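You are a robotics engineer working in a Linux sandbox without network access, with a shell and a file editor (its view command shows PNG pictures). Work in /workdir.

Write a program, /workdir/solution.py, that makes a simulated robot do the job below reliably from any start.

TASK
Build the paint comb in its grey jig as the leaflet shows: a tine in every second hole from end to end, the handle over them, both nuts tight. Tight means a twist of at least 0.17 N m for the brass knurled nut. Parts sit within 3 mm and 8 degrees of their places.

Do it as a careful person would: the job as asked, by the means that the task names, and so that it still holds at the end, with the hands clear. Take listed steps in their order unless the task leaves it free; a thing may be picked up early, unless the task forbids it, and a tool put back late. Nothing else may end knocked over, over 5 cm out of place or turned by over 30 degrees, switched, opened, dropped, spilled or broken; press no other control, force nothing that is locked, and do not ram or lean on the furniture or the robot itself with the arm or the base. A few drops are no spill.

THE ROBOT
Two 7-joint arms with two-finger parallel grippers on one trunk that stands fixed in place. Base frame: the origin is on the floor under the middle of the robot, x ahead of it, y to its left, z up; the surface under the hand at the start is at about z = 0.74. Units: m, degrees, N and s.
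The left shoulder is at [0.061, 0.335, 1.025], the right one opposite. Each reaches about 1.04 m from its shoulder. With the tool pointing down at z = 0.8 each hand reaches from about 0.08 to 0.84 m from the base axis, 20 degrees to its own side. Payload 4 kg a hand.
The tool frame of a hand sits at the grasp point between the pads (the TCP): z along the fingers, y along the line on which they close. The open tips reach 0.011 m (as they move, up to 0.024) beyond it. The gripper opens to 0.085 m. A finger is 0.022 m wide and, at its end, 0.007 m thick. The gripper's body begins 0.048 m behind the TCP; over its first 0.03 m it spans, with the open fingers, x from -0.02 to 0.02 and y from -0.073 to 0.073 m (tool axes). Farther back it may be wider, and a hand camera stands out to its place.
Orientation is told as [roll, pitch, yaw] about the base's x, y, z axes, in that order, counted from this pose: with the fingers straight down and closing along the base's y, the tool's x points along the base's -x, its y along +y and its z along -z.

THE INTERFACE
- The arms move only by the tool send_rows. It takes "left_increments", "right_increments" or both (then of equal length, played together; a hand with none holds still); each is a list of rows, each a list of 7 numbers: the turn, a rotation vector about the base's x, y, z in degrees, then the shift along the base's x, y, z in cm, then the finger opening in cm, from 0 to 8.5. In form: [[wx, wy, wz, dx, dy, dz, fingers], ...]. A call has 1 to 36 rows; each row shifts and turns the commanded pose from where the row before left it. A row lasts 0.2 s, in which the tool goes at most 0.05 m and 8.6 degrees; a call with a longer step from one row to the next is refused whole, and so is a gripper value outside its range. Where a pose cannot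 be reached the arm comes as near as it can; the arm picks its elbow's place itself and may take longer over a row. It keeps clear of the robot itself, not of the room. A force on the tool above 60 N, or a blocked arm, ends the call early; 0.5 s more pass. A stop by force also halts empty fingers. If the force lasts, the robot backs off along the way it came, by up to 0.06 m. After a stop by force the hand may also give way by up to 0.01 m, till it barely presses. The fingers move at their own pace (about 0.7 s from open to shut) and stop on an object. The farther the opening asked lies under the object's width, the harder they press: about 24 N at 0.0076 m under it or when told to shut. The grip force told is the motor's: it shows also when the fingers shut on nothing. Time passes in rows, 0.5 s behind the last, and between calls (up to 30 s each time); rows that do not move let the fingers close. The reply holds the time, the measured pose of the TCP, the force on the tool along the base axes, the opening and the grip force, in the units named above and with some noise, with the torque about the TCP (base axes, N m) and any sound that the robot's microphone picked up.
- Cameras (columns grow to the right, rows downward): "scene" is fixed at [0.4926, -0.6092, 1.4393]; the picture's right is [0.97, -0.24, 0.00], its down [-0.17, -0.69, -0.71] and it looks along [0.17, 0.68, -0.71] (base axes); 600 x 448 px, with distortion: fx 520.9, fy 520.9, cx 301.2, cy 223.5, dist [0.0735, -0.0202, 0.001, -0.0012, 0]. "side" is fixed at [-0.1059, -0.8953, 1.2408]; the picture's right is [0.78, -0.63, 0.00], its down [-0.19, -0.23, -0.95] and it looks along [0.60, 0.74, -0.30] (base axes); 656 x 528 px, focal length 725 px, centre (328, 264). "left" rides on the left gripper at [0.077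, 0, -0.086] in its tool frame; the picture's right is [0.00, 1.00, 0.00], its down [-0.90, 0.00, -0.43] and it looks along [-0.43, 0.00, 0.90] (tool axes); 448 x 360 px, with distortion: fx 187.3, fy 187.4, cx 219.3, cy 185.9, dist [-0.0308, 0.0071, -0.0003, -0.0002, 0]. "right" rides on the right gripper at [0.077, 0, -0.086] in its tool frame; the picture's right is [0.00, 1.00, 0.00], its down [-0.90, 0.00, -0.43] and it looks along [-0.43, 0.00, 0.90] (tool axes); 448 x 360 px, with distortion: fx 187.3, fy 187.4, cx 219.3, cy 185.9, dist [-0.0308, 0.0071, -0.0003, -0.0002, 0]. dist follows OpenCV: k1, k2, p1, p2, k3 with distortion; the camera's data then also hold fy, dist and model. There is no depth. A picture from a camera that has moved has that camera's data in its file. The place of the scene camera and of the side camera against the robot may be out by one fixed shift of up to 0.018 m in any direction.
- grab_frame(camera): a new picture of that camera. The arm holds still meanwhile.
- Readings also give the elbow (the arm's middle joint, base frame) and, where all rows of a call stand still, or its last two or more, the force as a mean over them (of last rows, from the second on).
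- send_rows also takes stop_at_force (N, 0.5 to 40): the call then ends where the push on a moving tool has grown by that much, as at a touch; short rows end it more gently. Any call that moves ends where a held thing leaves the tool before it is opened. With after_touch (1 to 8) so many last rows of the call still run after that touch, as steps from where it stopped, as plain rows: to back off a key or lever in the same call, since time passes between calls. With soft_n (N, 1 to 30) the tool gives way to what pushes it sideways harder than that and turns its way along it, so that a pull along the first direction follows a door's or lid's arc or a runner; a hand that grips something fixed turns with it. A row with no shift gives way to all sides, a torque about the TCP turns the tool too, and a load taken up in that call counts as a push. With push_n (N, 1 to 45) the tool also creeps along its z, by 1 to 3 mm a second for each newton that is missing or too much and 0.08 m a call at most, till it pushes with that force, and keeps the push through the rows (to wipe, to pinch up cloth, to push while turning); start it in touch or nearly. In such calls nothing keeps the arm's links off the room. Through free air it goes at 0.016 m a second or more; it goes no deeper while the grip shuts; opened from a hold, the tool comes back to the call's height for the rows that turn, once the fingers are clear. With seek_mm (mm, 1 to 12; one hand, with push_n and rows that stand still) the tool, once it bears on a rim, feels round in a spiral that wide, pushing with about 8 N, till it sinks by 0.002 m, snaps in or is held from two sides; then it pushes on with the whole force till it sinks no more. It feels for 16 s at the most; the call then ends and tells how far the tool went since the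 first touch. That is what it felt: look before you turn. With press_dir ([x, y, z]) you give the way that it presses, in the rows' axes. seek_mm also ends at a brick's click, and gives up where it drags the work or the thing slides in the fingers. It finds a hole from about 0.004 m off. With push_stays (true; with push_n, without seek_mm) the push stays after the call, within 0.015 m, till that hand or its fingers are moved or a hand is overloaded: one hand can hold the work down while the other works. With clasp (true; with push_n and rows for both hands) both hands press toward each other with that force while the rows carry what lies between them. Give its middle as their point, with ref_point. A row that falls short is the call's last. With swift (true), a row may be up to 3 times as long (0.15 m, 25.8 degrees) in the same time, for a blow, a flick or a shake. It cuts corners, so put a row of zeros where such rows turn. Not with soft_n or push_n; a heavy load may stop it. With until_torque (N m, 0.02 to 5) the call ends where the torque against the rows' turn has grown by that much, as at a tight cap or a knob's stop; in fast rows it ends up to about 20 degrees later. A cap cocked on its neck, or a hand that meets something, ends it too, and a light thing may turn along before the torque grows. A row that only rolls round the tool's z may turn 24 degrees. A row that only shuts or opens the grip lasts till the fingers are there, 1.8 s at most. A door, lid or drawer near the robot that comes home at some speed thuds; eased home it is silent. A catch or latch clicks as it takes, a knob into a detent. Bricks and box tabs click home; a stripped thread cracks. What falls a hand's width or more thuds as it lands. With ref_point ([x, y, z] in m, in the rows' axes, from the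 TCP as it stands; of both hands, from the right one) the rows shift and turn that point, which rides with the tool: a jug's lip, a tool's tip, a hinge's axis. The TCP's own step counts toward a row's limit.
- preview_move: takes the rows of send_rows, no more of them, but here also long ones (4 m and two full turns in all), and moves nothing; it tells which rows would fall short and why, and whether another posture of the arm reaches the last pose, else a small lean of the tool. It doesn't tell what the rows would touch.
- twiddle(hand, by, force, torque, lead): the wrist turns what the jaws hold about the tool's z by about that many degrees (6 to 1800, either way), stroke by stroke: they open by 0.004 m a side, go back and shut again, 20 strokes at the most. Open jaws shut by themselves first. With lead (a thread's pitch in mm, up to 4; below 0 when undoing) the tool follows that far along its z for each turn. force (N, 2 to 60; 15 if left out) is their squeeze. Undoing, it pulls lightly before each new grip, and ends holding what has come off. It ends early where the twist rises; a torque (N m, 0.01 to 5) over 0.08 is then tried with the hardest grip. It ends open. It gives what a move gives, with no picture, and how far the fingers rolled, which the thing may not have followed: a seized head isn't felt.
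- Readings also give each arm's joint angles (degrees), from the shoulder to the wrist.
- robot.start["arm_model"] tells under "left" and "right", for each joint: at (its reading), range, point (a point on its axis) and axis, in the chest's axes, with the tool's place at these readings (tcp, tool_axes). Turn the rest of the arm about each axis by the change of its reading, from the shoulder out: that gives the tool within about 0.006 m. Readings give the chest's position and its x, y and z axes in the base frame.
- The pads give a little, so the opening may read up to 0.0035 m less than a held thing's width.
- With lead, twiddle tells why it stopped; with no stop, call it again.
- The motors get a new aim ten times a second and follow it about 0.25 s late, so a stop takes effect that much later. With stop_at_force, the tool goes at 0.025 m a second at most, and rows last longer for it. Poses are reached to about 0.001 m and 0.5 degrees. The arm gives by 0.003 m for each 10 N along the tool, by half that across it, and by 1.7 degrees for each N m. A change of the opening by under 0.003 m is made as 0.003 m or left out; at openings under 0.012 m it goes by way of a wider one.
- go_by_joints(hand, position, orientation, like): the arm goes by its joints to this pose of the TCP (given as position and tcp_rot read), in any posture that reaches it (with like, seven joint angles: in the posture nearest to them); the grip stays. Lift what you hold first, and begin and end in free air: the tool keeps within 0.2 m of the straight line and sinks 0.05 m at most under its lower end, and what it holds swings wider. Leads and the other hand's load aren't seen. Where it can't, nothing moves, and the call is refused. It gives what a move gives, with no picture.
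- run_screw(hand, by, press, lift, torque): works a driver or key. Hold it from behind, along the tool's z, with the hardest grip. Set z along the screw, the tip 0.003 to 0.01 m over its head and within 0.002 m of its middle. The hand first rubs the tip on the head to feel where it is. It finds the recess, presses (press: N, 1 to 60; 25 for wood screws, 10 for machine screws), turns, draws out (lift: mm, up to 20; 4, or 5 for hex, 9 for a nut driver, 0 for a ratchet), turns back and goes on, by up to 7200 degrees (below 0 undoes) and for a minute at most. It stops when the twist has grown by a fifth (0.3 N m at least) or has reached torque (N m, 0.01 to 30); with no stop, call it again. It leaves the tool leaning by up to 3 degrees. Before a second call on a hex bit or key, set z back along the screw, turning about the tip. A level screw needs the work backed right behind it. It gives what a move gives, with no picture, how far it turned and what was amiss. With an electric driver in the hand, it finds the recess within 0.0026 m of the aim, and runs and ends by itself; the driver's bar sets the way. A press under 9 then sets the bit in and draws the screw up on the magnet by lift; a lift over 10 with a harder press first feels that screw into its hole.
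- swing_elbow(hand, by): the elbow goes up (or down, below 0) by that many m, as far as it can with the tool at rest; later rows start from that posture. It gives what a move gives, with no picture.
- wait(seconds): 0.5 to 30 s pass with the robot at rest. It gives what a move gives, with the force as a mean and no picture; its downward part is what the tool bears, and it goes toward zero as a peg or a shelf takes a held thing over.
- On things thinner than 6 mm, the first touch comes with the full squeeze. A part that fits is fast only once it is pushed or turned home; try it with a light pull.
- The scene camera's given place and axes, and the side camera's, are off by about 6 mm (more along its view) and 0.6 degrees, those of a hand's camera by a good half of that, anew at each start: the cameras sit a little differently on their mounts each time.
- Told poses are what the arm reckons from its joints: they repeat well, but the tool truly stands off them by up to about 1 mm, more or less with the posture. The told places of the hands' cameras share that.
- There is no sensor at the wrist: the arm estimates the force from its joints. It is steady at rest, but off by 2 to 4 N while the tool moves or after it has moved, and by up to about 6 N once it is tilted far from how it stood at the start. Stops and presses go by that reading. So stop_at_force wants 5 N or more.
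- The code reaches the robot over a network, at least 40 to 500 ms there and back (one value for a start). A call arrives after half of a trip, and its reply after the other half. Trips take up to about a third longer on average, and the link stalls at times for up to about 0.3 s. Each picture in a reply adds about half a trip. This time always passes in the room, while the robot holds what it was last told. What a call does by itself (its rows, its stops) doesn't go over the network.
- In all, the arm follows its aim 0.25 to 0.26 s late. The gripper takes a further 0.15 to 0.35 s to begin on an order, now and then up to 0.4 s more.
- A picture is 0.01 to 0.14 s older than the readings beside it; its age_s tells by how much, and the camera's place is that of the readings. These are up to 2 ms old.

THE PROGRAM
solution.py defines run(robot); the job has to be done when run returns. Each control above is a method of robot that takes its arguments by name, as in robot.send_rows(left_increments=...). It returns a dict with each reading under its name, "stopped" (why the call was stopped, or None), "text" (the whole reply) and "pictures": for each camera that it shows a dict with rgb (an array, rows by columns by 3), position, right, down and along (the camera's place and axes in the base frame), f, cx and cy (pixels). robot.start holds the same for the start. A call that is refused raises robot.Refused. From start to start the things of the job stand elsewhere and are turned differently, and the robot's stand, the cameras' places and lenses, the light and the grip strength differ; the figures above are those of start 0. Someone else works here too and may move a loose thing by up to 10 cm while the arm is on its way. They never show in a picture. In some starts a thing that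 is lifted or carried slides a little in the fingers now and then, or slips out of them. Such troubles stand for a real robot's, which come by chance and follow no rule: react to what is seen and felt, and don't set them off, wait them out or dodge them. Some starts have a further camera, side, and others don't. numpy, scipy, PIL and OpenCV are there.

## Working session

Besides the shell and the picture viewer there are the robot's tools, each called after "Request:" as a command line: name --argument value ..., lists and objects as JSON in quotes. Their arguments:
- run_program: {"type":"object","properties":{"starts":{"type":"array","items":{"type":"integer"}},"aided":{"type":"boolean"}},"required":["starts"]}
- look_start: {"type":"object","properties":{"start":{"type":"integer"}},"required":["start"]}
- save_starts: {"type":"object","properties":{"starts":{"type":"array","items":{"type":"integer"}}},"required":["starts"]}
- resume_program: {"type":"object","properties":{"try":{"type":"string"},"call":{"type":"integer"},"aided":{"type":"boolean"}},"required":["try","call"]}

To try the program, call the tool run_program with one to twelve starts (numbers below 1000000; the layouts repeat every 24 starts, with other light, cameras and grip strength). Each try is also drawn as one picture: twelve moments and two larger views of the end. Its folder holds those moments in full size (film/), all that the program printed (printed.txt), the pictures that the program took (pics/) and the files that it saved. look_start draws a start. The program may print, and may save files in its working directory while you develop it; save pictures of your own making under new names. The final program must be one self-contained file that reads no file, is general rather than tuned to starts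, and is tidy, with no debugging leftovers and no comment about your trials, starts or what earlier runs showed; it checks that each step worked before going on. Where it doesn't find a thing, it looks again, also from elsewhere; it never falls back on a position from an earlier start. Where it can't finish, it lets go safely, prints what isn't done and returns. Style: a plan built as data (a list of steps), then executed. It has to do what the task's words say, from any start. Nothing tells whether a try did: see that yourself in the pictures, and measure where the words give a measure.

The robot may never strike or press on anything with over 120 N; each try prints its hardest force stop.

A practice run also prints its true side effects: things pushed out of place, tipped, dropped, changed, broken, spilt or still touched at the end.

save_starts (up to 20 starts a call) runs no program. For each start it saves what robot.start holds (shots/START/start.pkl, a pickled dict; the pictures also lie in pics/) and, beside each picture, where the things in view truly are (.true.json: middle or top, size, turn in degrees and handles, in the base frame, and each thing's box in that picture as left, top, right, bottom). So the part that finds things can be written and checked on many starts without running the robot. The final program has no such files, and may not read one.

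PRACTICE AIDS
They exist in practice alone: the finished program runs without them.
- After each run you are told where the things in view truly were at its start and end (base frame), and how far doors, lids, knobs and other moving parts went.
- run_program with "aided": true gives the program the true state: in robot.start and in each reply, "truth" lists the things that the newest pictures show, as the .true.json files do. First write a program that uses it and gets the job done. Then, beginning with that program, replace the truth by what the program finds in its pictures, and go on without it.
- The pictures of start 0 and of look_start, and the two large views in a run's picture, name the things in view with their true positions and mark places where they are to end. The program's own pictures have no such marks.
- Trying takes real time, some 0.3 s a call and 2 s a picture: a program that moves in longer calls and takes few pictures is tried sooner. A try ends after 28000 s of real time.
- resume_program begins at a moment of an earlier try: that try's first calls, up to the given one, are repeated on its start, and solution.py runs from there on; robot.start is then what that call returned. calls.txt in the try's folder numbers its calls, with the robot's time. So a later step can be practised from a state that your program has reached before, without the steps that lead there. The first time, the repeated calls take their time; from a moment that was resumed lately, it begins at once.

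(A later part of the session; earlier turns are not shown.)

View /workdir/tmp/scene0.png

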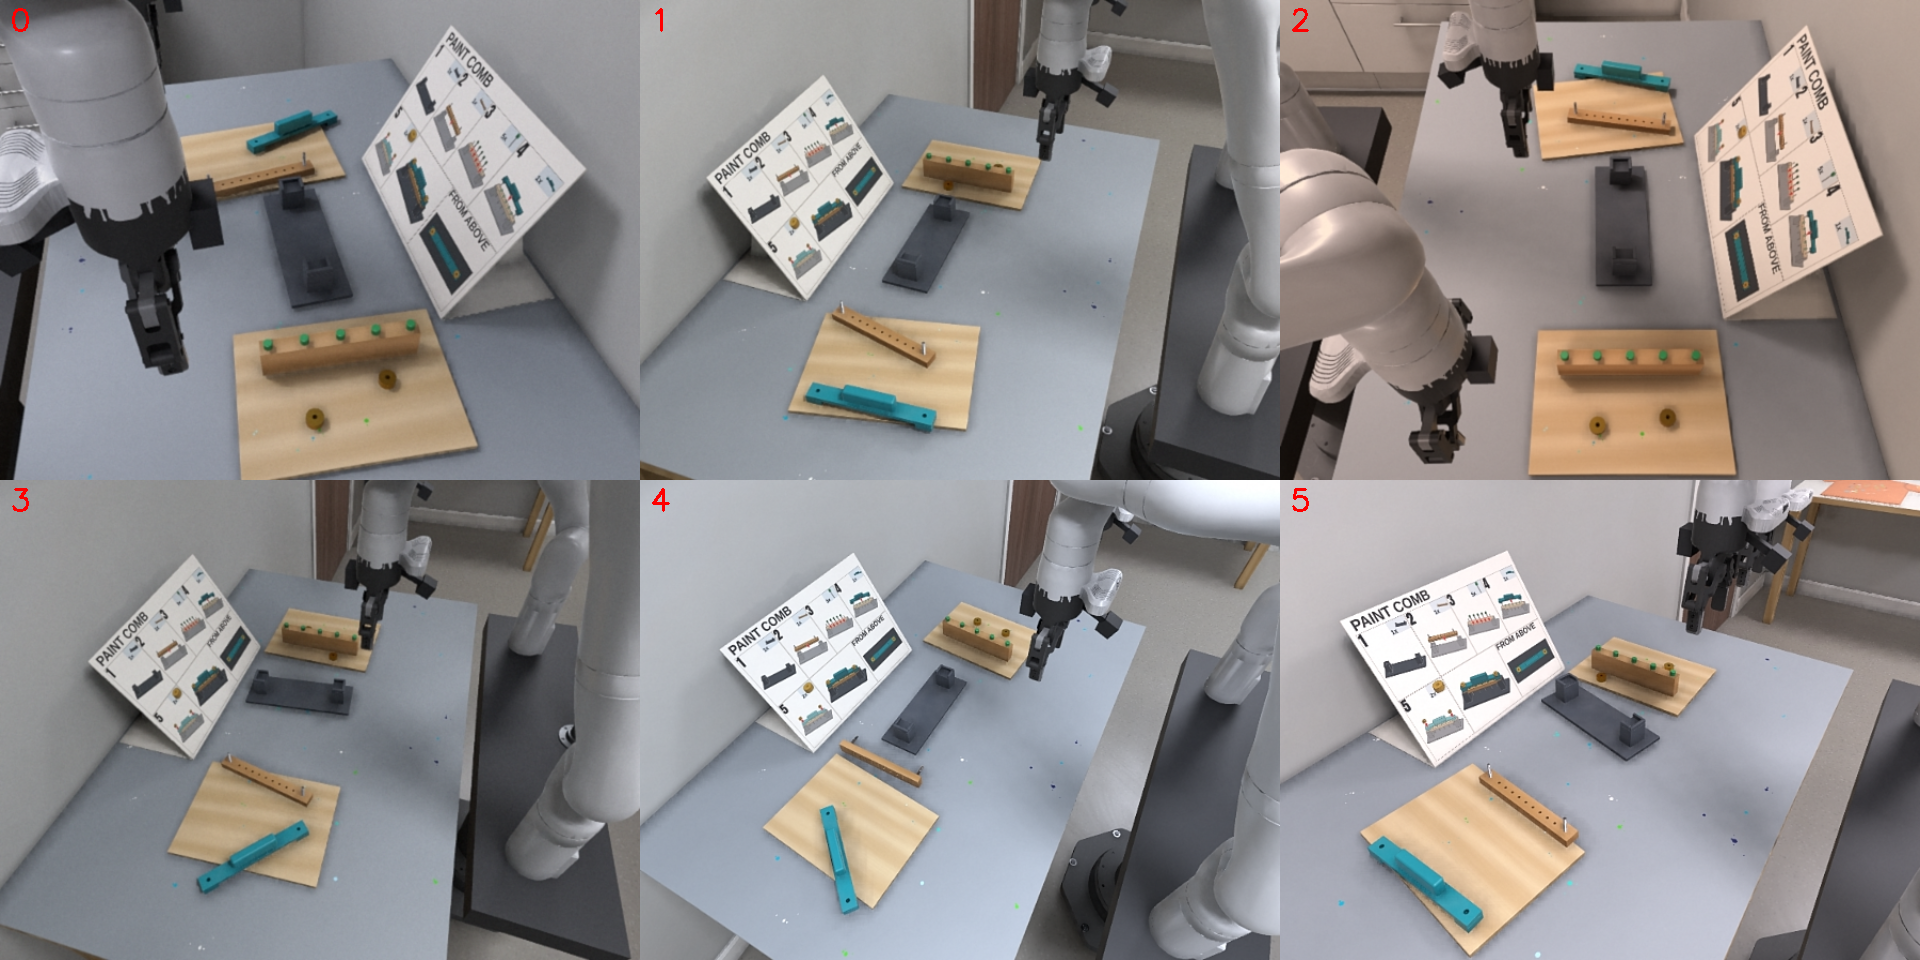

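```bash
cd /workdir; cat > tmp/ov2.py <<'E'
import pickle, json, numpy as np, cv2
for s in range(24):
    d=pickle.load(open(f'shots/{s}/start.pkl','rb'))
    T={}
    for c in d['pictures']:
        for i,t in enumerate(json.load(open(f'shots/{s}/pics/000_{c}.true.json'))['things']):
            T[(t['name'],tuple(t['centre']))]=t
    o=[]
    tn=[t for t in T.values() if 'tine' in t['name'] and 'board' not in t['name']]
    for k,t in T.items():
        if t in tn: continue
        if 'bar board' in t['name']: continue
        o.append(f"{t['name'].split()[-1]} {t['centre']} y{t['yaw']:.0f} t{t['tilt']}")
    print(s,len(tn),set(t['tilt'] for t in tn),' | '.join(o))
E
python3 tmp/ov2.py
```

```text
0 5 {0} jig [0.628, 0.05, 0.77] y-90 t0 | bar [0.578, 0.228, 0.772] y-173 t0 | handle [0.678, 0.375, 0.768] y-156 t3 | nut [0.57, -0.277, 0.754] y-94 t0 | nut [0.681, -0.244, 0.754] y54 t0 | board [0.623, -0.236, 0.769] y-94 t0
1 5 {0} jig [0.678, 0.15, 0.77] y-90 t0 | bar [0.661, 0.422, 0.772] y-13 t0 | handle [0.615, 0.569, 0.771] y-176 t0 | nut [0.616, -0.17, 0.754] y-24 t0 | nut [0.709, -0.06, 0.754] y59 t0 | board [0.673, -0.143, 0.769] y-89 t0
2 5 {0} jig [0.678, 0.15, 0.77] y-90 t0 | bar [0.68, 0.403, 0.772] y-10 t0 | handle [0.69, 0.54, 0.768] y164 t3 | nut [0.629, -0.223, 0.754] y-90 t0 | nut [0.735, -0.212, 0.754] y-80 t0 | board [0.68, -0.178, 0.769] y-90 t0 | leaflet [0.939, 0.162, 0.873] y-89 t0
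3 5 {0} jig [0.624, 0.044, 0.77] y-173 t0 | bar [0.611, 0.322, 0.772] y168 t0 | handle [0.569, 0.486, 0.768] y46 t3 | nut [0.578, -0.117, 0.754] y-90 t0 | nut [0.683, -0.212, 0.754] y118 t0 | board [0.628, -0.2, 0.769] y-90 t0
4 5 {0} jig [0.728, 0.1, 0.77] y-90 t0 | bar [0.736, 0.282, 0.754] y180 t90 | handle [0.682, 0.517, 0.771] y-39 t0 | nut [0.666, -0.266, 0.754] y-94 t0 | nut [0.765, -0.273, 0.754] y-94 t0 | board [0.719, -0.224, 0.769] y-94 t0
5 5 {0} jig [0.668, 0.065, 0.77] y166 t0 | bar [0.632, 0.348, 0.772] y172 t0 | handle [0.664, 0.543, 0.771] y177 t0 | nut [0.628, -0.195, 0.754] y-90 t0 | nut [0.742, -0.064, 0.754] y-54 t0 | board [0.678, -0.15, 0.769] y-90 t0
6 5 {0} jig [0.629, 0.077, 0.77] y-148 t0 | bar [0.612, 0.292, 0.772] y147 t0 | handle [0.695, 0.397, 0.768] y-3 t3 | nut [0.579, -0.108, 0.754] y-164 t0 | nut [0.678, -0.245, 0.754] y-90 t0 | board [0.628, -0.2, 0.769] y-90 t0 | leaflet [0.9, 0.093, 0.873] y-91 t0
7 5 {0} jig [0.728, 0.1, 0.77] y-90 t0 | bar [0.73, 0.299, 0.772] y-6 t0 | handle [0.677, 0.495, 0.768] y-29 t3 | nut [0.673, -0.209, 0.754] y128 t0 | nut [0.768, -0.231, 0.754] y-94 t0 | board [0.712, -0.208, 0.769] y-100 t0
8 5 {0} jig [0.684, 0.16, 0.77] y21 t0 | bar [0.671, 0.466, 0.772] y-1 t0 | handle [0.645, 0.554, 0.771] y-25 t0 | nut [0.618, -0.146, 0.754] y-28 t0 | nut [0.729, -0.142, 0.754] y-115 t0 | board [0.672, -0.123, 0.769] y-93 t0
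9 5 {0} jig [0.678, 0.25, 0.77] y-90 t0 | bar [0.65, 0.486, 0.772] y0 t0 | handle [0.681, 0.616, 0.771] y-169 t0 | nut [0.631, -0.077, 0.754] y-107 t0 | nut [0.728, -0.095, 0.754] y-90 t0 | board [0.678, -0.05, 0.769] y-90 t0 | leaflet [0.943, 0.25, 0.873] y-90 t0
10 5 {0} jig [0.677, 0.07, 0.77] y-177 t0 | bar [0.615, 0.375, 0.772] y108 t0 | handle [0.756, 0.466, 0.768] y89 t3 | nut [0.615, -0.165, 0.754] y-90 t0 | nut [0.715, -0.125, 0.754] y-70 t0 | board [0.665, -0.12, 0.769] y-90 t0
11 5 {0} jig [0.678, 0.1, 0.77] y-90 t0 | bar [0.678, 0.377, 0.772] y1 t0 | handle [0.629, 0.48, 0.771] y3 t0 | nut [0.616, -0.22, 0.754] y-162 t0 | nut [0.713, -0.109, 0.754] y45 t0 | board [0.669, -0.219, 0.769] y-87 t0
12 5 {0} jig [0.628, 0.1, 0.77] y-90 t0 | bar [0.578, 0.334, 0.772] y28 t0 | handle [0.578, 0.521, 0.768] y-93 t3 | nut [0.584, -0.118, 0.754] y169 t0 | nut [0.672, -0.119, 0.754] y-174 t0 | board [0.628, -0.2, 0.769] y-90 t0
13 5 {0} jig [0.628, 0.05, 0.77] y-90 t0 | bar [0.567, 0.324, 0.772] y9 t0 | handle [0.622, 0.434, 0.771] y-13 t0 | nut [0.576, -0.282, 0.754] y-92 t0 | nut [0.674, -0.245, 0.754] y-113 t0 | board [0.628, -0.239, 0.769] y-92 t0
14 5 {0} jig [0.678, 0.15, 0.77] y-90 t0 | bar [0.679, 0.423, 0.772] y2 t0 | handle [0.617, 0.575, 0.768] y-143 t3 | nut [0.616, -0.025, 0.745] y-24 t0 | nut [0.714, -0.219, 0.754] y-95 t0 | board [0.668, -0.17, 0.769] y-95 t0
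15 5 {0} jig [0.678, 0.15, 0.77] y-90 t0 | bar [0.675, 0.554, 0.772] y-25 t0 | handle [0.63, 0.394, 0.771] y9 t0 | nut [0.623, -0.179, 0.754] y-87 t0 | nut [0.723, -0.175, 0.754] y-87 t0 | board [0.671, -0.132, 0.769] y-87 t0
16 5 {0} jig [0.628, 0.15, 0.77] y-90 t0 | bar [0.568, 0.411, 0.772] y-164 t0 | handle [0.595, 0.489, 0.771] y3 t0 | nut [0.573, -0.189, 0.754] y85 t0 | nut [0.676, -0.212, 0.754] y8 t0 | board [0.632, -0.192, 0.769] y-88 t0 | leaflet [0.877, 0.163, 0.873] y-92 t0
17 5 {0} jig [0.628, 0.25, 0.77] y-90 t0 | bar [0.563, 0.54, 0.772] y179 t0 | handle [0.593, 0.598, 0.771] y177 t0 | nut [0.605, -0.142, 0.754] y-88 t0 | nut [0.705, -0.139, 0.754] y-88 t0 | board [0.653, -0.095, 0.769] y-88 t0 | leaflet [0.893, 0.26, 0.873] y-92 t0
18 5 {0} jig [0.678, 0.05, 0.77] y-90 t0 | bar [0.625, 0.311, 0.772] y-11 t0 | handle [0.653, 0.436, 0.771] y-148 t0 | nut [0.621, -0.273, 0.754] y-91 t0 | nut [0.716, -0.218, 0.754] y-91 t0 | board [0.671, -0.228, 0.769] y-91 t0
19 5 {0} jig [0.628, 0.2, 0.77] y-90 t0 | bar [0.594, 0.397, 0.772] y18 t0 | handle [0.567, 0.563, 0.768] y-55 t3 | nut [0.578, -0.145, 0.754] y-90 t0 | nut [0.673, -0.015, 0.754] y-155 t0 | board [0.628, -0.1, 0.769] y-90 t0
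20 5 {0} jig [0.678, 0.2, 0.77] y-90 t0 | bar [0.685, 0.404, 0.772] y21 t0 | handle [0.673, 0.572, 0.771] y-156 t0 | nut [0.625, -0.174, 0.754] y-87 t0 | nut [0.725, -0.169, 0.754] y-87 t0 | board [0.673, -0.127, 0.769] y-87 t0
21 5 {0} jig [0.628, 0.15, 0.77] y-90 t0 | bar [0.647, 0.327, 0.77] y-7 t12 | handle [0.643, 0.574, 0.768] y-112 t3 | nut [0.582, -0.051, 0.754] y-94 t0 | nut [0.687, -0.151, 0.754] y126 t0 | board [0.628, -0.134, 0.769] y-91 t0
22 5 {0} jig [0.674, 0.17, 0.77] y165 t0 | bar [0.676, 0.446, 0.772] y-9 t0 | handle [0.643, 0.632, 0.768] y71 t3 | nut [0.621, -0.133, 0.754] y-92 t0 | nut [0.721, -0.136, 0.754] y-92 t0 | board [0.672, -0.089, 0.769] y-92 t0
23 5 {0} jig [0.728, 0.15, 0.77] y-90 t0 | bar [0.684, 0.381, 0.772] y6 t0 | handle [0.715, 0.558, 0.768] y75 t3 | nut [0.675, -0.226, 0.754] y-92 t0 | nut [0.775, -0.229, 0.754] y-92 t0 | board [0.727, -0.183, 0.769] y-92 t0
```

View /workdir/tmp/scene1.png

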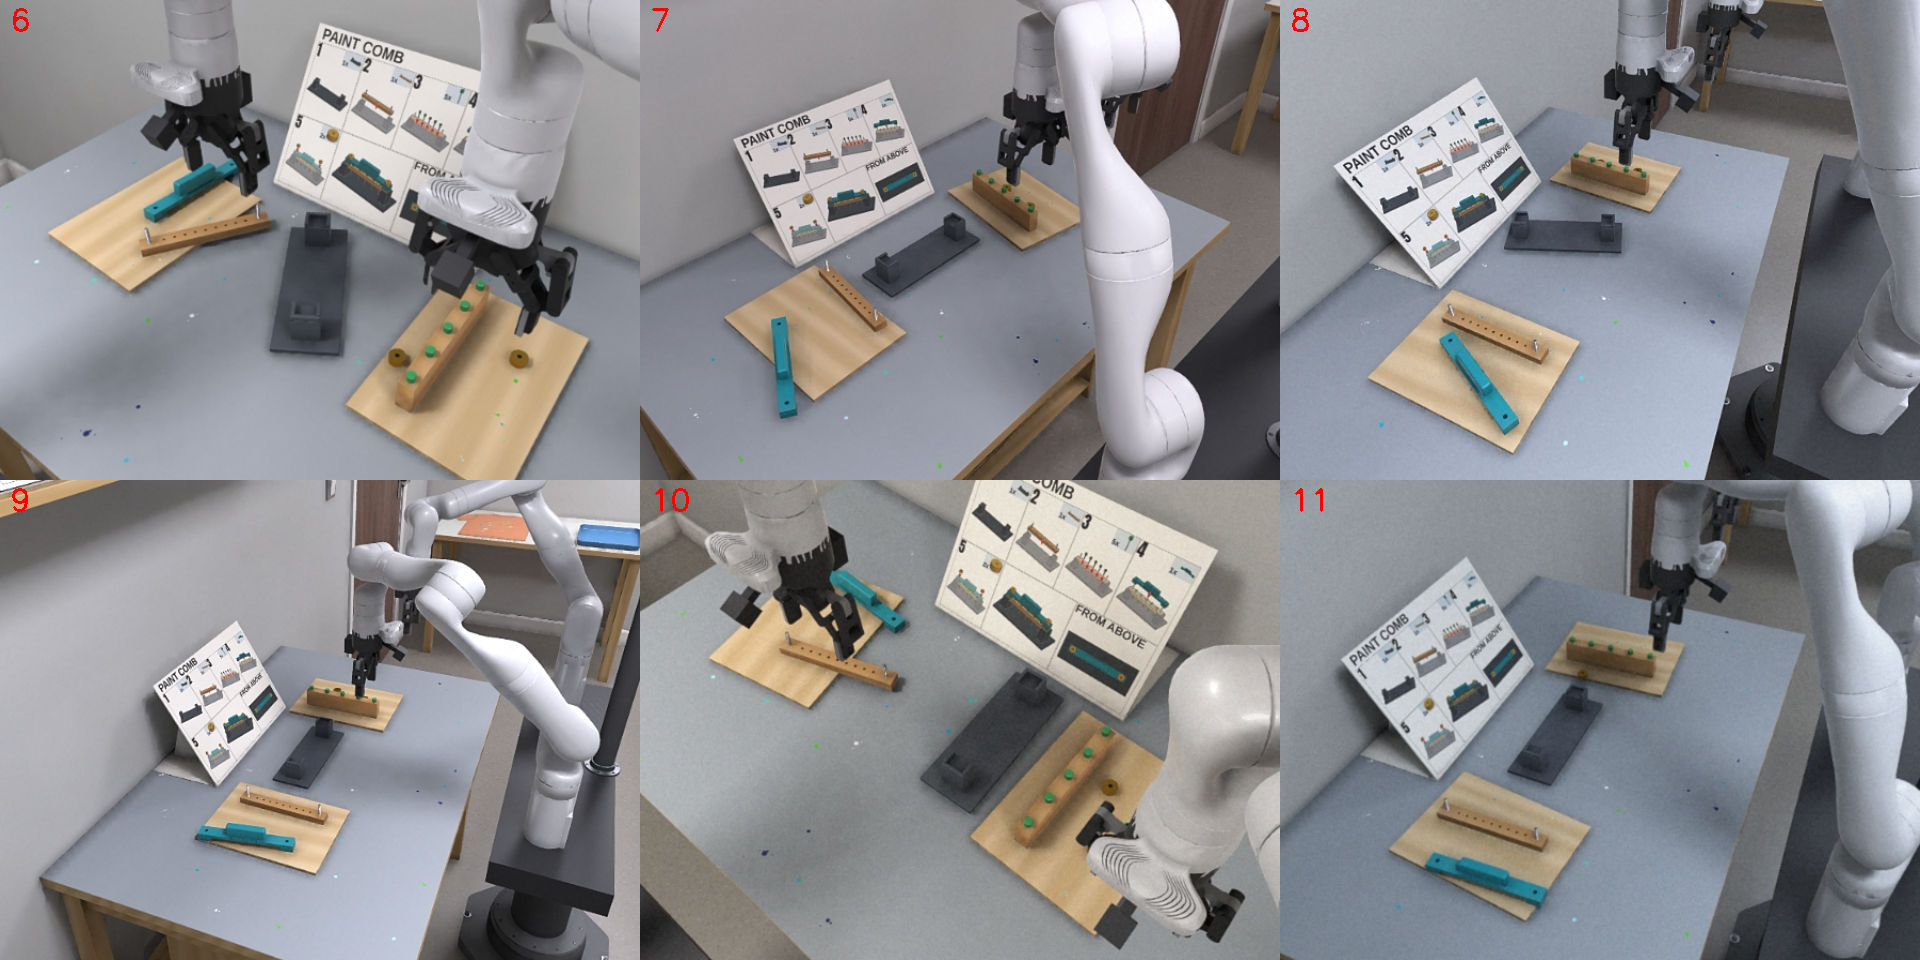

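View /workdir/tmp/scene2.png

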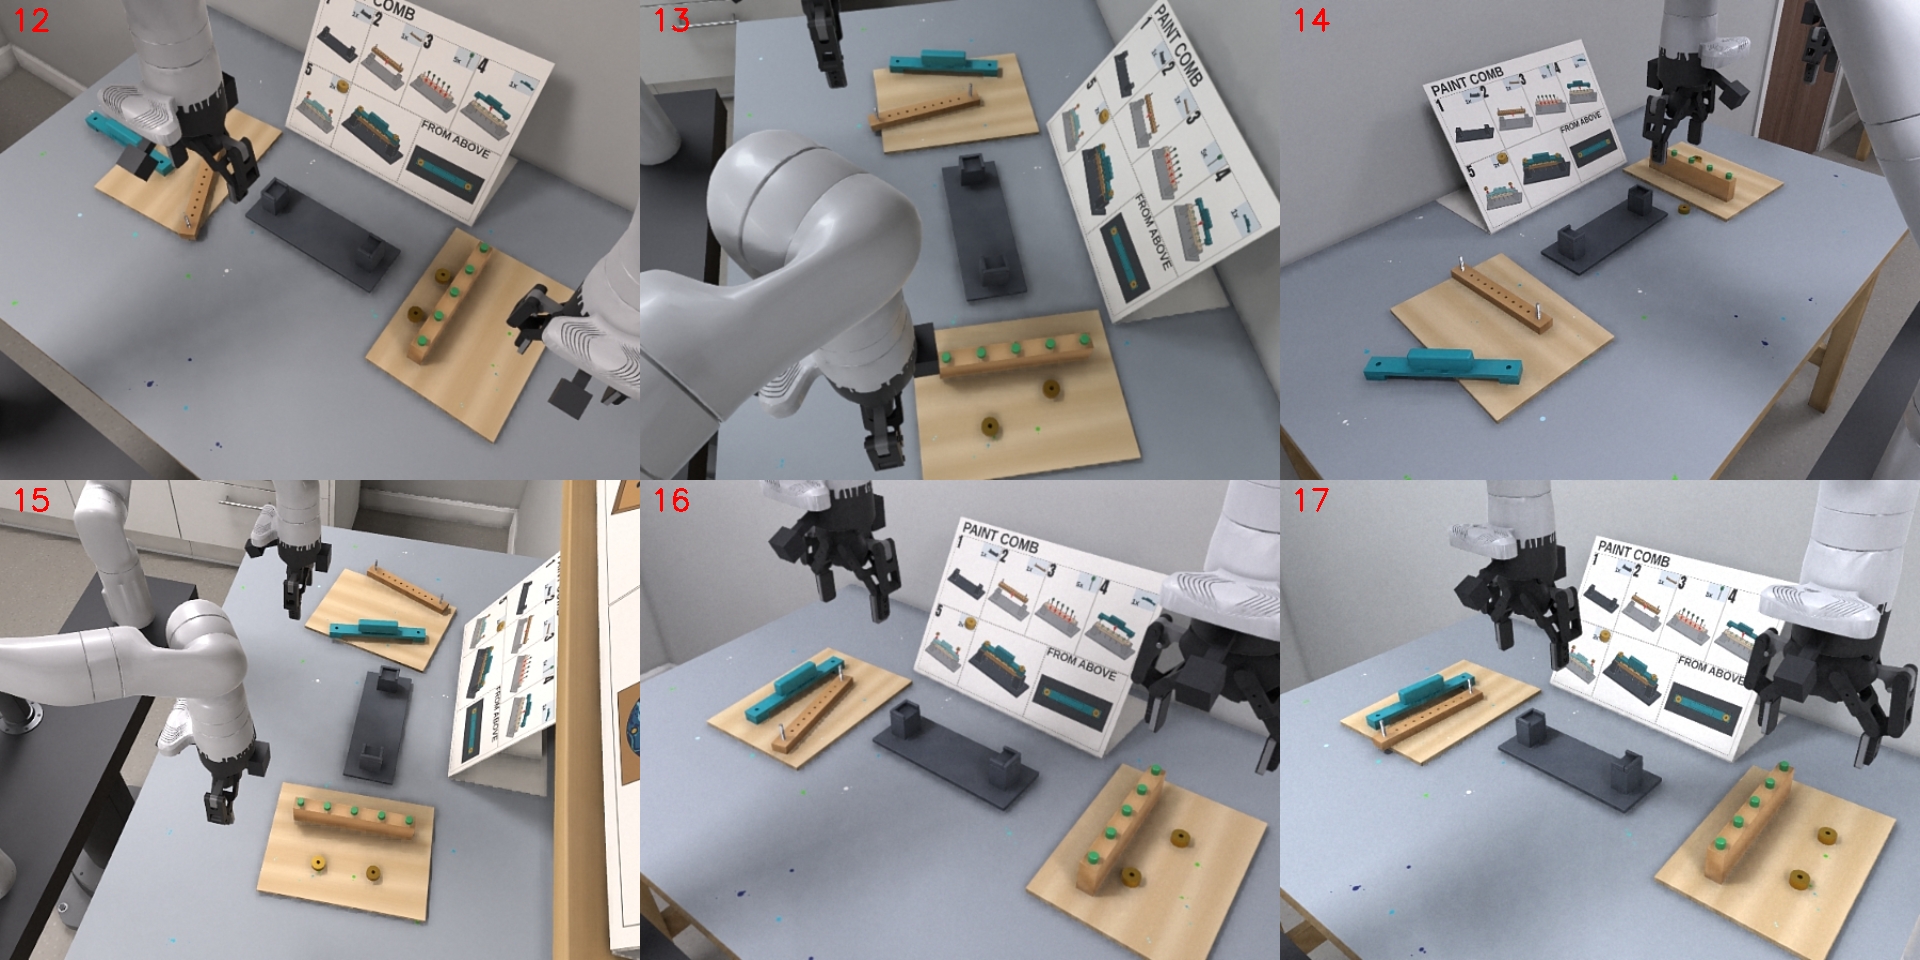

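View /workdir/tmp/scene3.png

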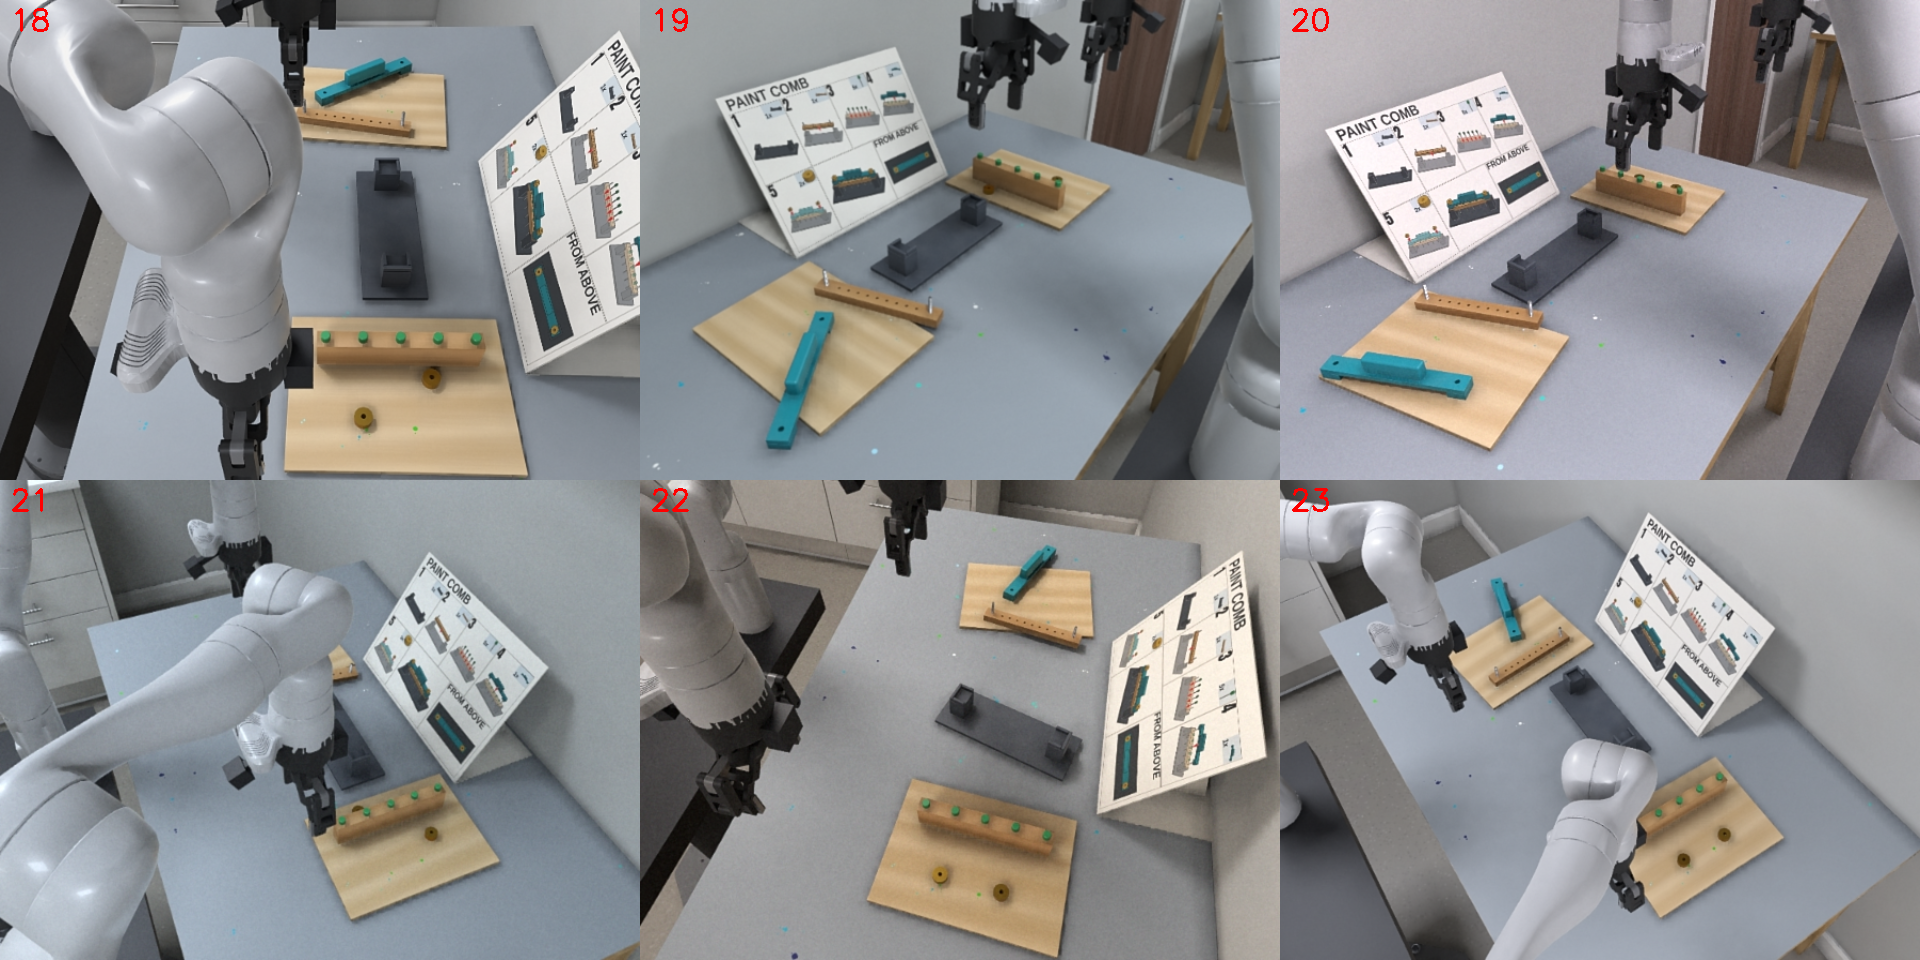

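```bash
cd /workdir; cat > solution.py <<'E'
import numpy as np, pickle, time
from scipy.spatial.transform import Rotation as Rot
R0=np.diag([-1.,1,-1])
def rpy(r,p,y): return Rot.from_euler('xyz',[r,p,y],degrees=True).as_matrix()@R0
class B:
    def __init__(s,robot):
        s.r=robot; s.last=robot.start; s.n=0; s.log=[]
        s.p={h:np.array(s.last[h+'_position']) for h in('left','right')}
        s.R={h:rpy(*s.last[h+'_tcp_rot']) for h in('left','right')}
        s.g={'left':8.5,'right':8.5}
    def go(s,h,p,R,g=None,**kw):
        if g is not None: s.g[h]=g
        d=np.array(p)-s.p[h]; w=Rot.from_matrix(R@s.R[h].T).as_rotvec(degrees=True)
        n=int(max(1,np.ceil(np.linalg.norm(d)/0.04),np.ceil(np.linalg.norm(w)/7)))
        rows=[[*(w/n),*(d*100/n),s.g[h]]]*n+[[0,0,0,0,0,0,s.g[h]]]*2
        s.last=s.r.send_rows(**{h+'_increments':[[float(x) for x in r] for r in rows]},**kw)
        s.p[h]=np.array(p,float); s.R[h]=R
        print('go',h,np.round(p,4),s.last[h+'_position'],s.last[h+'_tcp_rot'],s.last[h+'_joint angles'],s.last['stopped'],list(s.last.get('pictures',{})),s.last['t'])
    def look(s,h,tag):
        r=s.r.grab_frame(camera=h)
        s.log.append((tag,h,r))
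        return r
def run(robot):
    b=B(robot)
    print(robot.start['truth'])
    T=robot.start['truth']
    T=T['things'] if isinstance(T,dict) else T
    g=lambda n:[t for t in T if t['name']==n]
    jig=np.array(g('grey comb jig')[0]['centre']); bar=g('drilled comb bar')[0]; han=g('teal comb handle')[0]
    b.go('left',[0.72,0.15,0.97],rpy(0,-25,0)); print(b.last['text'])
    r=b.look('left','leaf'); print(r['text'])
    b.go('left',[0.80,0.24,0.93],rpy(0,-30,0)); b.look('left','leaf')
    b.go('left',[0.80,0.12,0.93],rpy(0,-30,0)); b.look('left','leaf')
    b.go('left',[0.78,0.2,0.87],rpy(0,-25,0)); b.look('left','leaf')
    b.go('left',[0.6,0.2,0.95],rpy(0,0,0))
    for dy in (0.1,0,-0.1):
        b.go('left',[jig[0]+0.03,jig[1]+dy,0.83],rpy(0,0,0)); b.look('left','jig')
    b.go('left',[jig[0],jig[1]+0.06,0.84],rpy(0,0,90)); b.look('left','jig')
    b.go('left',[jig[0],jig[1]+0.13,0.84],rpy(0,0,90)); b.look('left','jig')
    b.go('left',[jig[0],jig[1]+0.13,0.9],rpy(0,0,0))
    for t in (bar,han):
        c=t['centre']
        b.go('left',[c[0]+0.02,c[1],0.85],rpy(0,0,0)); b.look('left',t['name'])
        b.go('left',[c[0],c[1]+0.03,0.83],rpy(0,0,90)); b.look('left',t['name'])
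        b.go('left',[c[0],c[1]-0.05,0.81],rpy(20,0,90)); b.look('left',t['name'])
        b.go('left',[c[0],c[1],0.9],rpy(0,0,0))
    for t in g('green-headed tine')[:1]+g('brass knurled nut'):
        c=t['centre']
        b.go('right',[c[0]+0.02,c[1],0.83],rpy(0,0,0)); b.look('right',t['name'])
        b.go('right',[c[0],c[1]-0.02,0.83],rpy(0,0,90)); b.look('right',t['name'])
        b.go('right',[c[0],c[1],0.88],rpy(0,0,0))
    pickle.dump(b.log,open('log.pkl','wb'))
E
```

```text
(no output)
```

Request:
run_program --starts '[2]' --aided true

```text
start 2: the program ran to its end; ended at 73 s after 49 calls; force stops 0; side effects: none; picture: runs/003_start2/film.png
truly, at the start (base frame, m): grey comb jig middle [0.678, 0.15, 0.77], turned -90.0 degrees; drilled comb bar middle [0.68, 0.403, 0.772], turned -10.0 degrees; green-headed tine middle [0.58, -0.132, 0.78], turned -90.0 degrees; green-headed tine middle [0.63, -0.133, 0.78], turned -90.0 degrees; green-headed tine middle [0.68, -0.133, 0.78], turned -90.0 degrees; green-headed tine middle [0.73, -0.133, 0.78], turned -90.0 degrees; green-headed tine middle [0.78, -0.134, 0.78], turned -90.0 degrees; teal comb handle middle [0.69, 0.54, 0.768], turned 164.0 degrees; brass knurled nut middle [0.629, -0.223, 0.754], turned -90.0 degrees; brass knurled nut middle [0.735, -0.212, 0.754], turned -80.0 degrees; comb tine board middle [0.68, -0.178, 0.769], turned -90.0 degrees; comb bar board middle [0.652, 0.437, 0.744], turned -82.0 degrees; comb leaflet middle [0.939, 0.162, 0.873], turned -89.0 degrees
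truly, at the end (base frame, m): grey comb jig middle [0.678, 0.15, 0.77], turned -90.0 degrees; drilled comb bar middle [0.68, 0.403, 0.772], turned -10.0 degrees; green-headed tine middle [0.58, -0.132, 0.78], turned -90.0 degrees; green-headed tine middle [0.63, -0.133, 0.78], turned -90.0 degrees; green-headed tine middle [0.68, -0.133, 0.78], turned -90.0 degrees; green-headed tine middle [0.73, -0.133, 0.78], turned -90.0 degrees; green-headed tine middle [0.78, -0.134, 0.78], turned -90.0 degrees; teal comb handle middle [0.69, 0.54, 0.768], turned 164.0 degrees; brass knurled nut middle [0.629, -0.223, 0.754], turned -90.0 degrees; brass knurled nut middle [0.735, -0.212, 0.754], turned -80.0 degrees; comb tine board middle [0.68, -0.178, 0.769], turned -90.0 degrees; comb bar board middle [0.652, 0.437, 0.744], turned -82.0 degrees; comb leaflet middle [0.939, 0.162, 0.873], turned -89.0 degrees
] None [] 18.6
go left [0.678 0.28  0.84 ] [0.678, 0.2802, 0.8401] [0.0, 0.1, 89.8] [-2.4, 53.8, -15.5, 61.6, 13.5, 66.2, 77.7] None [] 20.1
go left [0.678 0.28  0.9  ] [0.678, 0.2802, 0.9009] [-0.2, 0.0, 0.0] [-9.7, 53.9, -36.0, 56.3, 28.9, 77.4, 159.7] None [] 23.7
go left [0.7   0.403 0.85 ] [0.6999, 0.4036, 0.8504] [-0.2, 0.1, 0.0] [-19.3, 60.0, -34.9, 52.5, 30.7, 75.0, 171.3] None [] 25.5
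go left [0.68  0.433 0.83 ] [0.6804, 0.4333, 0.8313] [0.1, 0.1, 89.9] [-16.5, 55.8, -16.2, 59.1, 14.5, 66.9, 91.4] None [] 29.2
go left [0.68  0.353 0.81 ] [0.6802, 0.3533, 0.8109] [19.9, 0.1, 90.1] [-2.6, 78.2, -5.9, 13.6, 6.1, 108.1, 91.1] None [] 31.2
go left [0.68  0.403 0.9  ] [0.68, 0.403, 0.9007] [0.1, -0.1, -0.2] [-17.2, 52.5, -26.1, 55.3, 21.1, 76.1, 175.5] None [] 35.1
go left [0.71 0.54 0.85] [0.7097, 0.5401, 0.8504] [0.1, -0.1, 0.1] [-32.6, 82.0, -98.8, 36.9, 92.4, 101.6, 175.1] None [] 38.0
go left [0.69 0.57 0.83] [0.691, 0.5699, 0.8308] [0.1, -0.1, 89.9] [-37.3, 83.5, -98.1, 41.4, 91.9, 100.3, 85.8] None [] 41.7
go left [0.69 0.49 0.81] [0.6897, 0.5118, 0.8168] [14.4, 0.0, 89.9] [-14.0, 83.8, -89.9, 1.1, 93.2, 110.2, 103.8] None [] 43.6
go left [0.69 0.54 0.9 ] [0.6896, 0.5594, 0.9003] [-4.7, 0.6, 4.9] [-34.3, 79.6, -107.2, 32.1, 94.1, 108.1, 175.6] None [] 47.1
go right [ 0.6   -0.132  0.83 ] [0.5993, -0.1327, 0.8298] [0.0, -0.1, 0.0] [-3.9, 58.3, -51.6, 74.1, 45.8, 68.5, 129.8] None [] 49.5
go right [ 0.58  -0.152  0.83 ] [0.5856, -0.1463, 0.83] [0.2, -0.1, 62.8] [-10.9, 88.6, -107.1, 78.1, 92.0, 106.9, 175.6] None [] 52.6
go right [ 0.58  -0.132  0.88 ] [0.5859, -0.1269, 0.8796] [0.1, -0.1, -27.3] [-9.8, 74.5, -93.2, 73.6, 76.0, 97.1, 87.6] None [] 56.3
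go right [ 0.649 -0.223  0.83 ] [0.6551, -0.2184, 0.8297] [0.1, 0.0, -27.2] [-16.4, 80.0, -91.3, 65.5, 81.4, 95.1, 103.1] None [] 58.1
go right [ 0.629 -0.243  0.83 ] [0.6389, -0.2344, 0.83] [0.0, -0.1, 48.0] [-18.2, 87.4, -105.4, 70.7, 92.8, 105.3, 175.4] None [] 61.3
go right [ 0.629 -0.223  0.88 ] [0.6389, -0.2145, 0.8792] [-0.2, -0.1, -42.1] [-16.2, 77.1, -96.0, 66.3, 80.6, 100.8, 86.3] None [] 65.0
go right [ 0.755 -0.212  0.83 ] [0.7642, -0.2037, 0.8287] [-0.1, -0.1, -42.1] [3.1, 81.8, -89.2, 18.5, 86.8, 97.5, 116.1] None [] 66.9
go right [ 0.735 -0.232  0.83 ] [0.7497, -0.2194, 0.8285] [0.1, -0.1, 23.4] [-3.1, 82.8, -95.2, 30.6, 90.7, 98.6, 175.6] None [] 69.6
go right [ 0.735 -0.212  0.88 ] [0.7496, -0.1993, 0.8778] [-0.1, -0.2, -66.7] [2.3, 78.3, -92.8, 21.6, 88.4, 102.0, 89.0] None [] 73.3
```

```bash
cd /workdir; ls runs/003_start2 runs/003_start2/pics | head -50; head -c 7000 runs/003_start2/printed.txt; head -20 runs/003_start2/calls.txt
```

```text
runs/003_start2:
calls.txt
film
film.png
log.pkl
pics
printed.txt
solution.py

runs/003_start2/pics:
000_left.json
000_left.png
000_right.json
000_right.png
000_scene.json
000_scene.png
000_side.json
000_side.png
002_left.json
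002_left.png
004_left.json
004_left.png
007_left.json
007_left.png
009_left.json
009_left.png
013_left.json
013_left.png
015_left.json
015_left.png
017_left.json
017_left.png
020_left.json
020_left.png
022_left.json
022_left.png
026_left.json
026_left.png
029_left.json
029_left.png
031_left.json
031_left.png
035_left.json
035_left.png
038_left.json
038_left.png
040_left.json
040_left.png
044_right.json
044_right.png
[{'name': 'grey comb jig', 'centre': [0.678, 0.15, 0.77], 'size': [0.27, 0.1, 0.061], 'yaw': -90.0, 'tilt': 0, 'foot_top_z': [0.74, 0.801]}, {'name': 'drilled comb bar', 'centre': [0.68, 0.403, 0.772], 'size': [0.22, 0.028, 0.047], 'yaw': -10.0, 'tilt': 0, 'foot_top_z': [0.749, 0.796]}, {'name': 'green-headed tine', 'centre': [0.58, -0.132, 0.78], 'size': [0.013, 0.013, 0.059], 'yaw': -90.0, 'tilt': 0, 'foot_top_z': [0.751, 0.81]}, {'name': 'green-headed tine', 'centre': [0.63, -0.133, 0.78], 'size': [0.013, 0.013, 0.059], 'yaw': -90.0, 'tilt': 0, 'foot_top_z': [0.751, 0.81]}, {'name': 'green-headed tine', 'centre': [0.68, -0.133, 0.78], 'size': [0.013, 0.013, 0.059], 'yaw': -90.0, 'tilt': 0, 'foot_top_z': [0.751, 0.81]}, {'name': 'green-headed tine', 'centre': [0.73, -0.133, 0.78], 'size': [0.013, 0.013, 0.059], 'yaw': -90.0, 'tilt': 0, 'foot_top_z': [0.751, 0.81]}, {'name': 'green-headed tine', 'centre': [0.78, -0.134, 0.78], 'size': [0.013, 0.013, 0.059], 'yaw': -90.0, 'tilt': 0, 'foot_top_z': [0.751, 0.81]}, {'name': 'teal comb handle', 'centre': [0.69, 0.54, 0.768], 'size': [0.22, 0.028, 0.045], 'yaw': 164.0, 'tilt': 3, 'foot_top_z': [0.74, 0.795]}, {'name': 'brass knurled nut', 'centre': [0.629, -0.223, 0.754], 'size': [0.025, 0.025, 0.011], 'yaw': -90.0, 'tilt': 0, 'foot_top_z': [0.749, 0.76]}, {'name': 'brass knurled nut', 'centre': [0.735, -0.212, 0.754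], 'size': [0.025, 0.025, 0.011], 'yaw': -80.0, 'tilt': 0, 'foot_top_z': [0.749, 0.76]}, {'name': 'comb tine board', 'centre': [0.68, -0.178, 0.769], 'size': [0.22, 0.3, 0.059], 'yaw': -90.0, 'tilt': 0, 'foot_top_z': [0.74, 0.799]}, {'name': 'comb bar board', 'centre': [0.652, 0.437, 0.744], 'size': [0.22, 0.3, 0.009], 'yaw': -82.0, 'tilt': 0, 'foot_top_z': [0.74, 0.749]}, {'name': 'comb leaflet', 'centre': [0.939, 0.162, 0.873], 'size': [0.42, 0.193, 0.265], 'yaw': -89.0, 'tilt': 0, 'foot_top_z': [0.74, 1.005]}]
go left [0.72 0.15 0.97] [0.7198, 0.1497, 0.9706] [-0.1, -25.1, 0.1] [4.3, 41.6, -28.3, 70.1, 35.7, 52.3, 140.1] None [] 2.2
t: 2.2
left_position: [0.7198, 0.1497, 0.9706]
left_tcp_rot: [-0.1, -25.1, 0.1]
left_ft_force: [-0.8, -0.4, -0.1]
left_mean force: [-0.35, -0.41, -0.05]
left_torque: [-0.06, -0.26, 0.02]
left_grip_width: 0.0851
left_grasp_force: 0.0
left_joint angles: [4.3, 41.6, -28.3, 70.1, 35.7, 52.3, 140.1]
left_elbow: [0.3371, 0.3149, 1.3422]
right_position: [0.4842, -0.2477, 1.015]
right_tcp_rot: [0.0, -0.1, 0.0]
right_ft_force: [0.0, 0.2, 0.1]
right_mean force: [-0.06, 0.15, 0.08]
right_torque: [-0.05, 0.05, -0.02]
right_grip_width: 0.0851
right_grasp_force: 0.1
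right_joint angles: [-30.3, 33.6, -68.3, 88.5, 31.5, 79.4, 139.5]
right_elbow: [0.2521, -0.4531, 1.3792]
left joints allow a turn about the tool's z of: [40.0, -360.0]
chest position: [-0.0001, 0.0, 1.0248]
chest axes: [[1.0, 0.0, 0.0], [0.0, 1.0, 0.0], [0.0, 0.0, 1.0]]
taken
go left [0.8  0.24 0.93] [0.7998, 0.2402, 0.9302] [0.1, -30.0, 0.1] [-4.2, 49.0, -27.6, 65.9, 38.3, 43.3, 148.0] None [] 4.1
go left [0.8  0.12 0.93] [0.7998, 0.1197, 0.93] [0.1, -29.9, 0.1] [9.7, 52.6, -24.5, 57.0, 39.9, 49.6, 139.3] None [] 5.8
go left [0.78 0.2  0.87] [0.7793, 0.1995, 0.8703] [0.0, -24.9, -0.2] [0.2, 53.2, -26.4, 66.2, 38.8, 44.0, 144.1] None [] 7.4
go left [0.6  0.2  0.95] [0.5995, 0.2003, 0.9506] [0.1, -0.1, -0.1] [-4.4, 42.2, -35.6, 69.9, 24.0, 75.0, 149.9] None [] 9.5
go left [0.708 0.25  0.83 ] [0.7078, 0.2503, 0.8301] [0.1, -0.1, 0.0] [-4.2, 61.7, -31.6, 51.2, 28.9, 73.3, 159.0] None [] 11.5
go left [0.708 0.15  0.83 ] [0.708, 0.15, 0.8303] [0.1, -0.1, 0.0] [6.1, 64.7, -30.8, 43.6, 28.5, 76.9, 152.6] None [] 13.2
go left [0.708 0.05  0.83 ] [0.7075, 0.0499, 0.8299] [0.1, -0.1, 0.0] [17.8, 71.3, -29.5, 26.6, 28.0, 85.3, 149.4] None [] 14.9
go left [0.678 0.21  0.84 ] [0.6778, 0.2103, 0.8408] [0.0, 0.1, 89.9] [4.5, 55.0, -15.1, 58.8, 13.2, 67.7, 71.8] None [] 18.6
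go left [0.678 0.28  0.84 ] [0.678, 0.2802, 0.8401] [0.0, 0.1, 89.8] [-2.4, 53.8, -15.5, 61.6, 13.5, 66.2, 77.7] None [] 20.1
go left [0.678 0.28  0.9  ] [0.678, 0.2802, 0.9009] [-0.2, 0.0, 0.0] [-9.7, 53.9, -36.0, 56.3, 28.9, 77.4, 159.7] None [] 23.7
go left [0.7   0.403 0.85 ] [0.6999, 0.4036, 0.8504] [-0.2, 0.1, 0.0] [-19.3, 60.0, -34.9, 52.5, 30.7, 75.0, 171.3] None [] 25.5
go left [0.68  0.433 0.83 ] [0.6804, 0.4333, 0.8313] [0.1, 0.1, 89.9] [-16.5, 55.8, -16.2, 59.1, 14.5, 66.9, 91.4] None [] 29.2
go left [0.68  0.353 0.81 ] [0.6802, 0.3533, 0.8109] [19.9, 0.1, 90.1] [-2.6, 78.2, -5.9, 13.6, 6.1, 108.1, 91.1] None [] 31.2
go left [0.68  0.403 0.9  ] [0.68, 0.403, 0.9007] [0.1, -0.1, -0.2] [-17.2, 52.5, -26.1, 55.3, 21.1, 76.1, 175.5] None [] 35.1
go left [0.71 0.54 0.85] [0.7097, 0.5401, 0.8504] [0.1, -0.1, 0.1] [-32.6, 82.0, -98.8, 36.9, 92.4, 101.6, 175.1] None [] 38.0
go left [0.69 0.57 0.83] [0.691, 0.5699, 0.8308] [0.1, -0.1, 89.9] [-37.3, 83.5, -98.1, 41.4, 91.9, 100.3, 85.8] None [] 41.7
go left [0.69 0.49 0.81] [0.6897, 0.5118, 0.8168] [14.4, 0.0, 89.9] [-14.0, 83.8, -89.9, 1.1, 93.2, 110.2, 103.8] None [] 43.6
go left [0.69 0.54 0.9 ] [0.6896, 0.5594, 0.9003] [-4.7, 0.6, 4.9] [-34.3, 79.6, -107.2, 32.1, 94.1, 108.1, 175.6] None [] 47.1
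go right [ 0.6   -0.132  0.83 ] [0.5993, -0.1327, 0.8298] [0.0, -0.1, 0.0] [-3.9, 58.3, -51.6, 74.1, 45.8, 68.5, 129.8] None [] 49.5
go right [ 0.58  -0.152  0.83 ] [0.5856, -0.1463, 0.83] [0.2, -0.1, 62.8] [-10.9, 88.6, -107.1, 78.1, 92.0, 106.9, 175.6] None [] 52.6
go right [ 0.58  -0.132  0.88 ] [0.5859, -0.1269, 0.8796] [0.1, -0.1, -27.3] [-9.8, 74.5, -93.2, 73.6, 76.0, 97.1, 87.6] None [] 56.3
go right [ 0.649 -0.223  0.83 ] [0.6551, -0.2184, 0.8297] [0.1, 0.0, -27.2] [-16.4, 80.0, -91.3, 65.5, 81.4, 95.1, 103.1] None [] 58.1
go right [ 0.629 -0.243  0.83 ] [0.6389, -0.2344, 0.83] [0.0, -0.1, 48.0] [-18.2, 87.4, -105.4, 70.7, 92.8, 105.3, 175.4] None [] 61.3
go right [ 0.629 -0.223  0.88 ] [0.6389, -0.2145, 0.8792] [-0.2, -0.1, -42.1] [-16.2, 77.1, -96.0, 66.3, 80.6, 100.8, 86.3] None [] 65.0
go right [ 0.755 -0.212  0.83 ] [0.7642, -0.2037, 0.8287] [-0.1, -0.1, -42.1] [3.1, 81.8, -89.2, 18.5, 86.8, 97.5, 116.1] None [] 66.9
go right [ 0.735 -0.232  0.83 ] [0.7497, -0.2194, 0.8285] [0.1, -0.1, 23.4] [-3.1, 82.8, -95.2, 30.6, 90.7, 98.6, 175.6] None [] 69.6
go right [ 0.735 -0.212  0.88 ] [0.7496, -0.1993, 0.8778] [-0.1, -0.2, -66.7] [2.3, 78.3, -92.8, 21.6, 88.4, 102.0, 89.0] None [] 73.3
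1 2.2 s send_rows
2 2.3 s grab_frame
3 4.1 s send_rows
4 4.2 s grab_frame
5 5.8 s send_rows
6 5.8 s grab_frame
7 7.4 s send_rows
8 7.5 s grab_frame
9 9.5 s send_rows
10 11.5 s send_rows
11 11.6 s grab_frame
12 13.2 s send_rows
13 13.3 s grab_frame
14 14.9 s send_rows
15 15.0 s grab_frame
16 18.6 s send_rows
17 18.6 s grab_frame
18 20.1 s send_rows
19 20.1 s grab_frame
20 23.7 s send_rows
```

```bash
cd /workdir; cat > tmp/mont.py <<'E'
import sys,cv2,numpy as np,os
# usage: mont.py out cols scale files...
out=sys.argv[1]; cols=int(sys.argv[2]); sc=float(sys.argv[3]); ims=[]
for f in sys.argv[4:]:
    im=cv2.imread(f); im=cv2.resize(im,None,fx=sc,fy=sc,interpolation=cv2.INTER_CUBIC)
    cv2.putText(im,os.path.basename(f),(5,18),0,0.6,(0,0,255),1); ims.append(im)
h=max(i.shape[0] for i in ims); w=max(i.shape[1] for i in ims)
rows=(len(ims)+cols-1)//cols
M=np.zeros((rows*h,cols*w,3),np.uint8)
for k,i in enumerate(ims): M[k//cols*h:k//cols*h+i.shape[0],k%cols*w:k%cols*w+i.shape[1]]=i
cv2.imwrite(out,M)
E
P=runs/003_start2/pics; python3 tmp/mont.py tmp/a.png 2 2 $P/002_left.png $P/004_left.png $P/007_left.png $P/009_left.png; ls $P/*.png | wc -l;  ls $P/*.png
```

```text
25
runs/003_start2/pics/000_left.png
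runs/003_start2/pics/000_right.png
runs/003_start2/pics/000_scene.png
runs/003_start2/pics/000_side.png
runs/003_start2/pics/002_left.png
runs/003_start2/pics/004_left.png
runs/003_start2/pics/007_left.png
runs/003_start2/pics/009_left.png
runs/003_start2/pics/013_left.png
runs/003_start2/pics/015_left.png
runs/003_start2/pics/017_left.png
runs/003_start2/pics/020_left.png
runs/003_start2/pics/022_left.png
runs/003_start2/pics/026_left.png
runs/003_start2/pics/029_left.png
runs/003_start2/pics/031_left.png
runs/003_start2/pics/035_left.png
runs/003_start2/pics/038_left.png
runs/003_start2/pics/040_left.png
runs/003_start2/pics/044_right.png
runs/003_start2/pics/047_right.png
runs/003_start2/pics/051_right.png
runs/003_start2/pics/053_right.png
runs/003_start2/pics/057_right.png
runs/003_start2/pics/059_right.png
```

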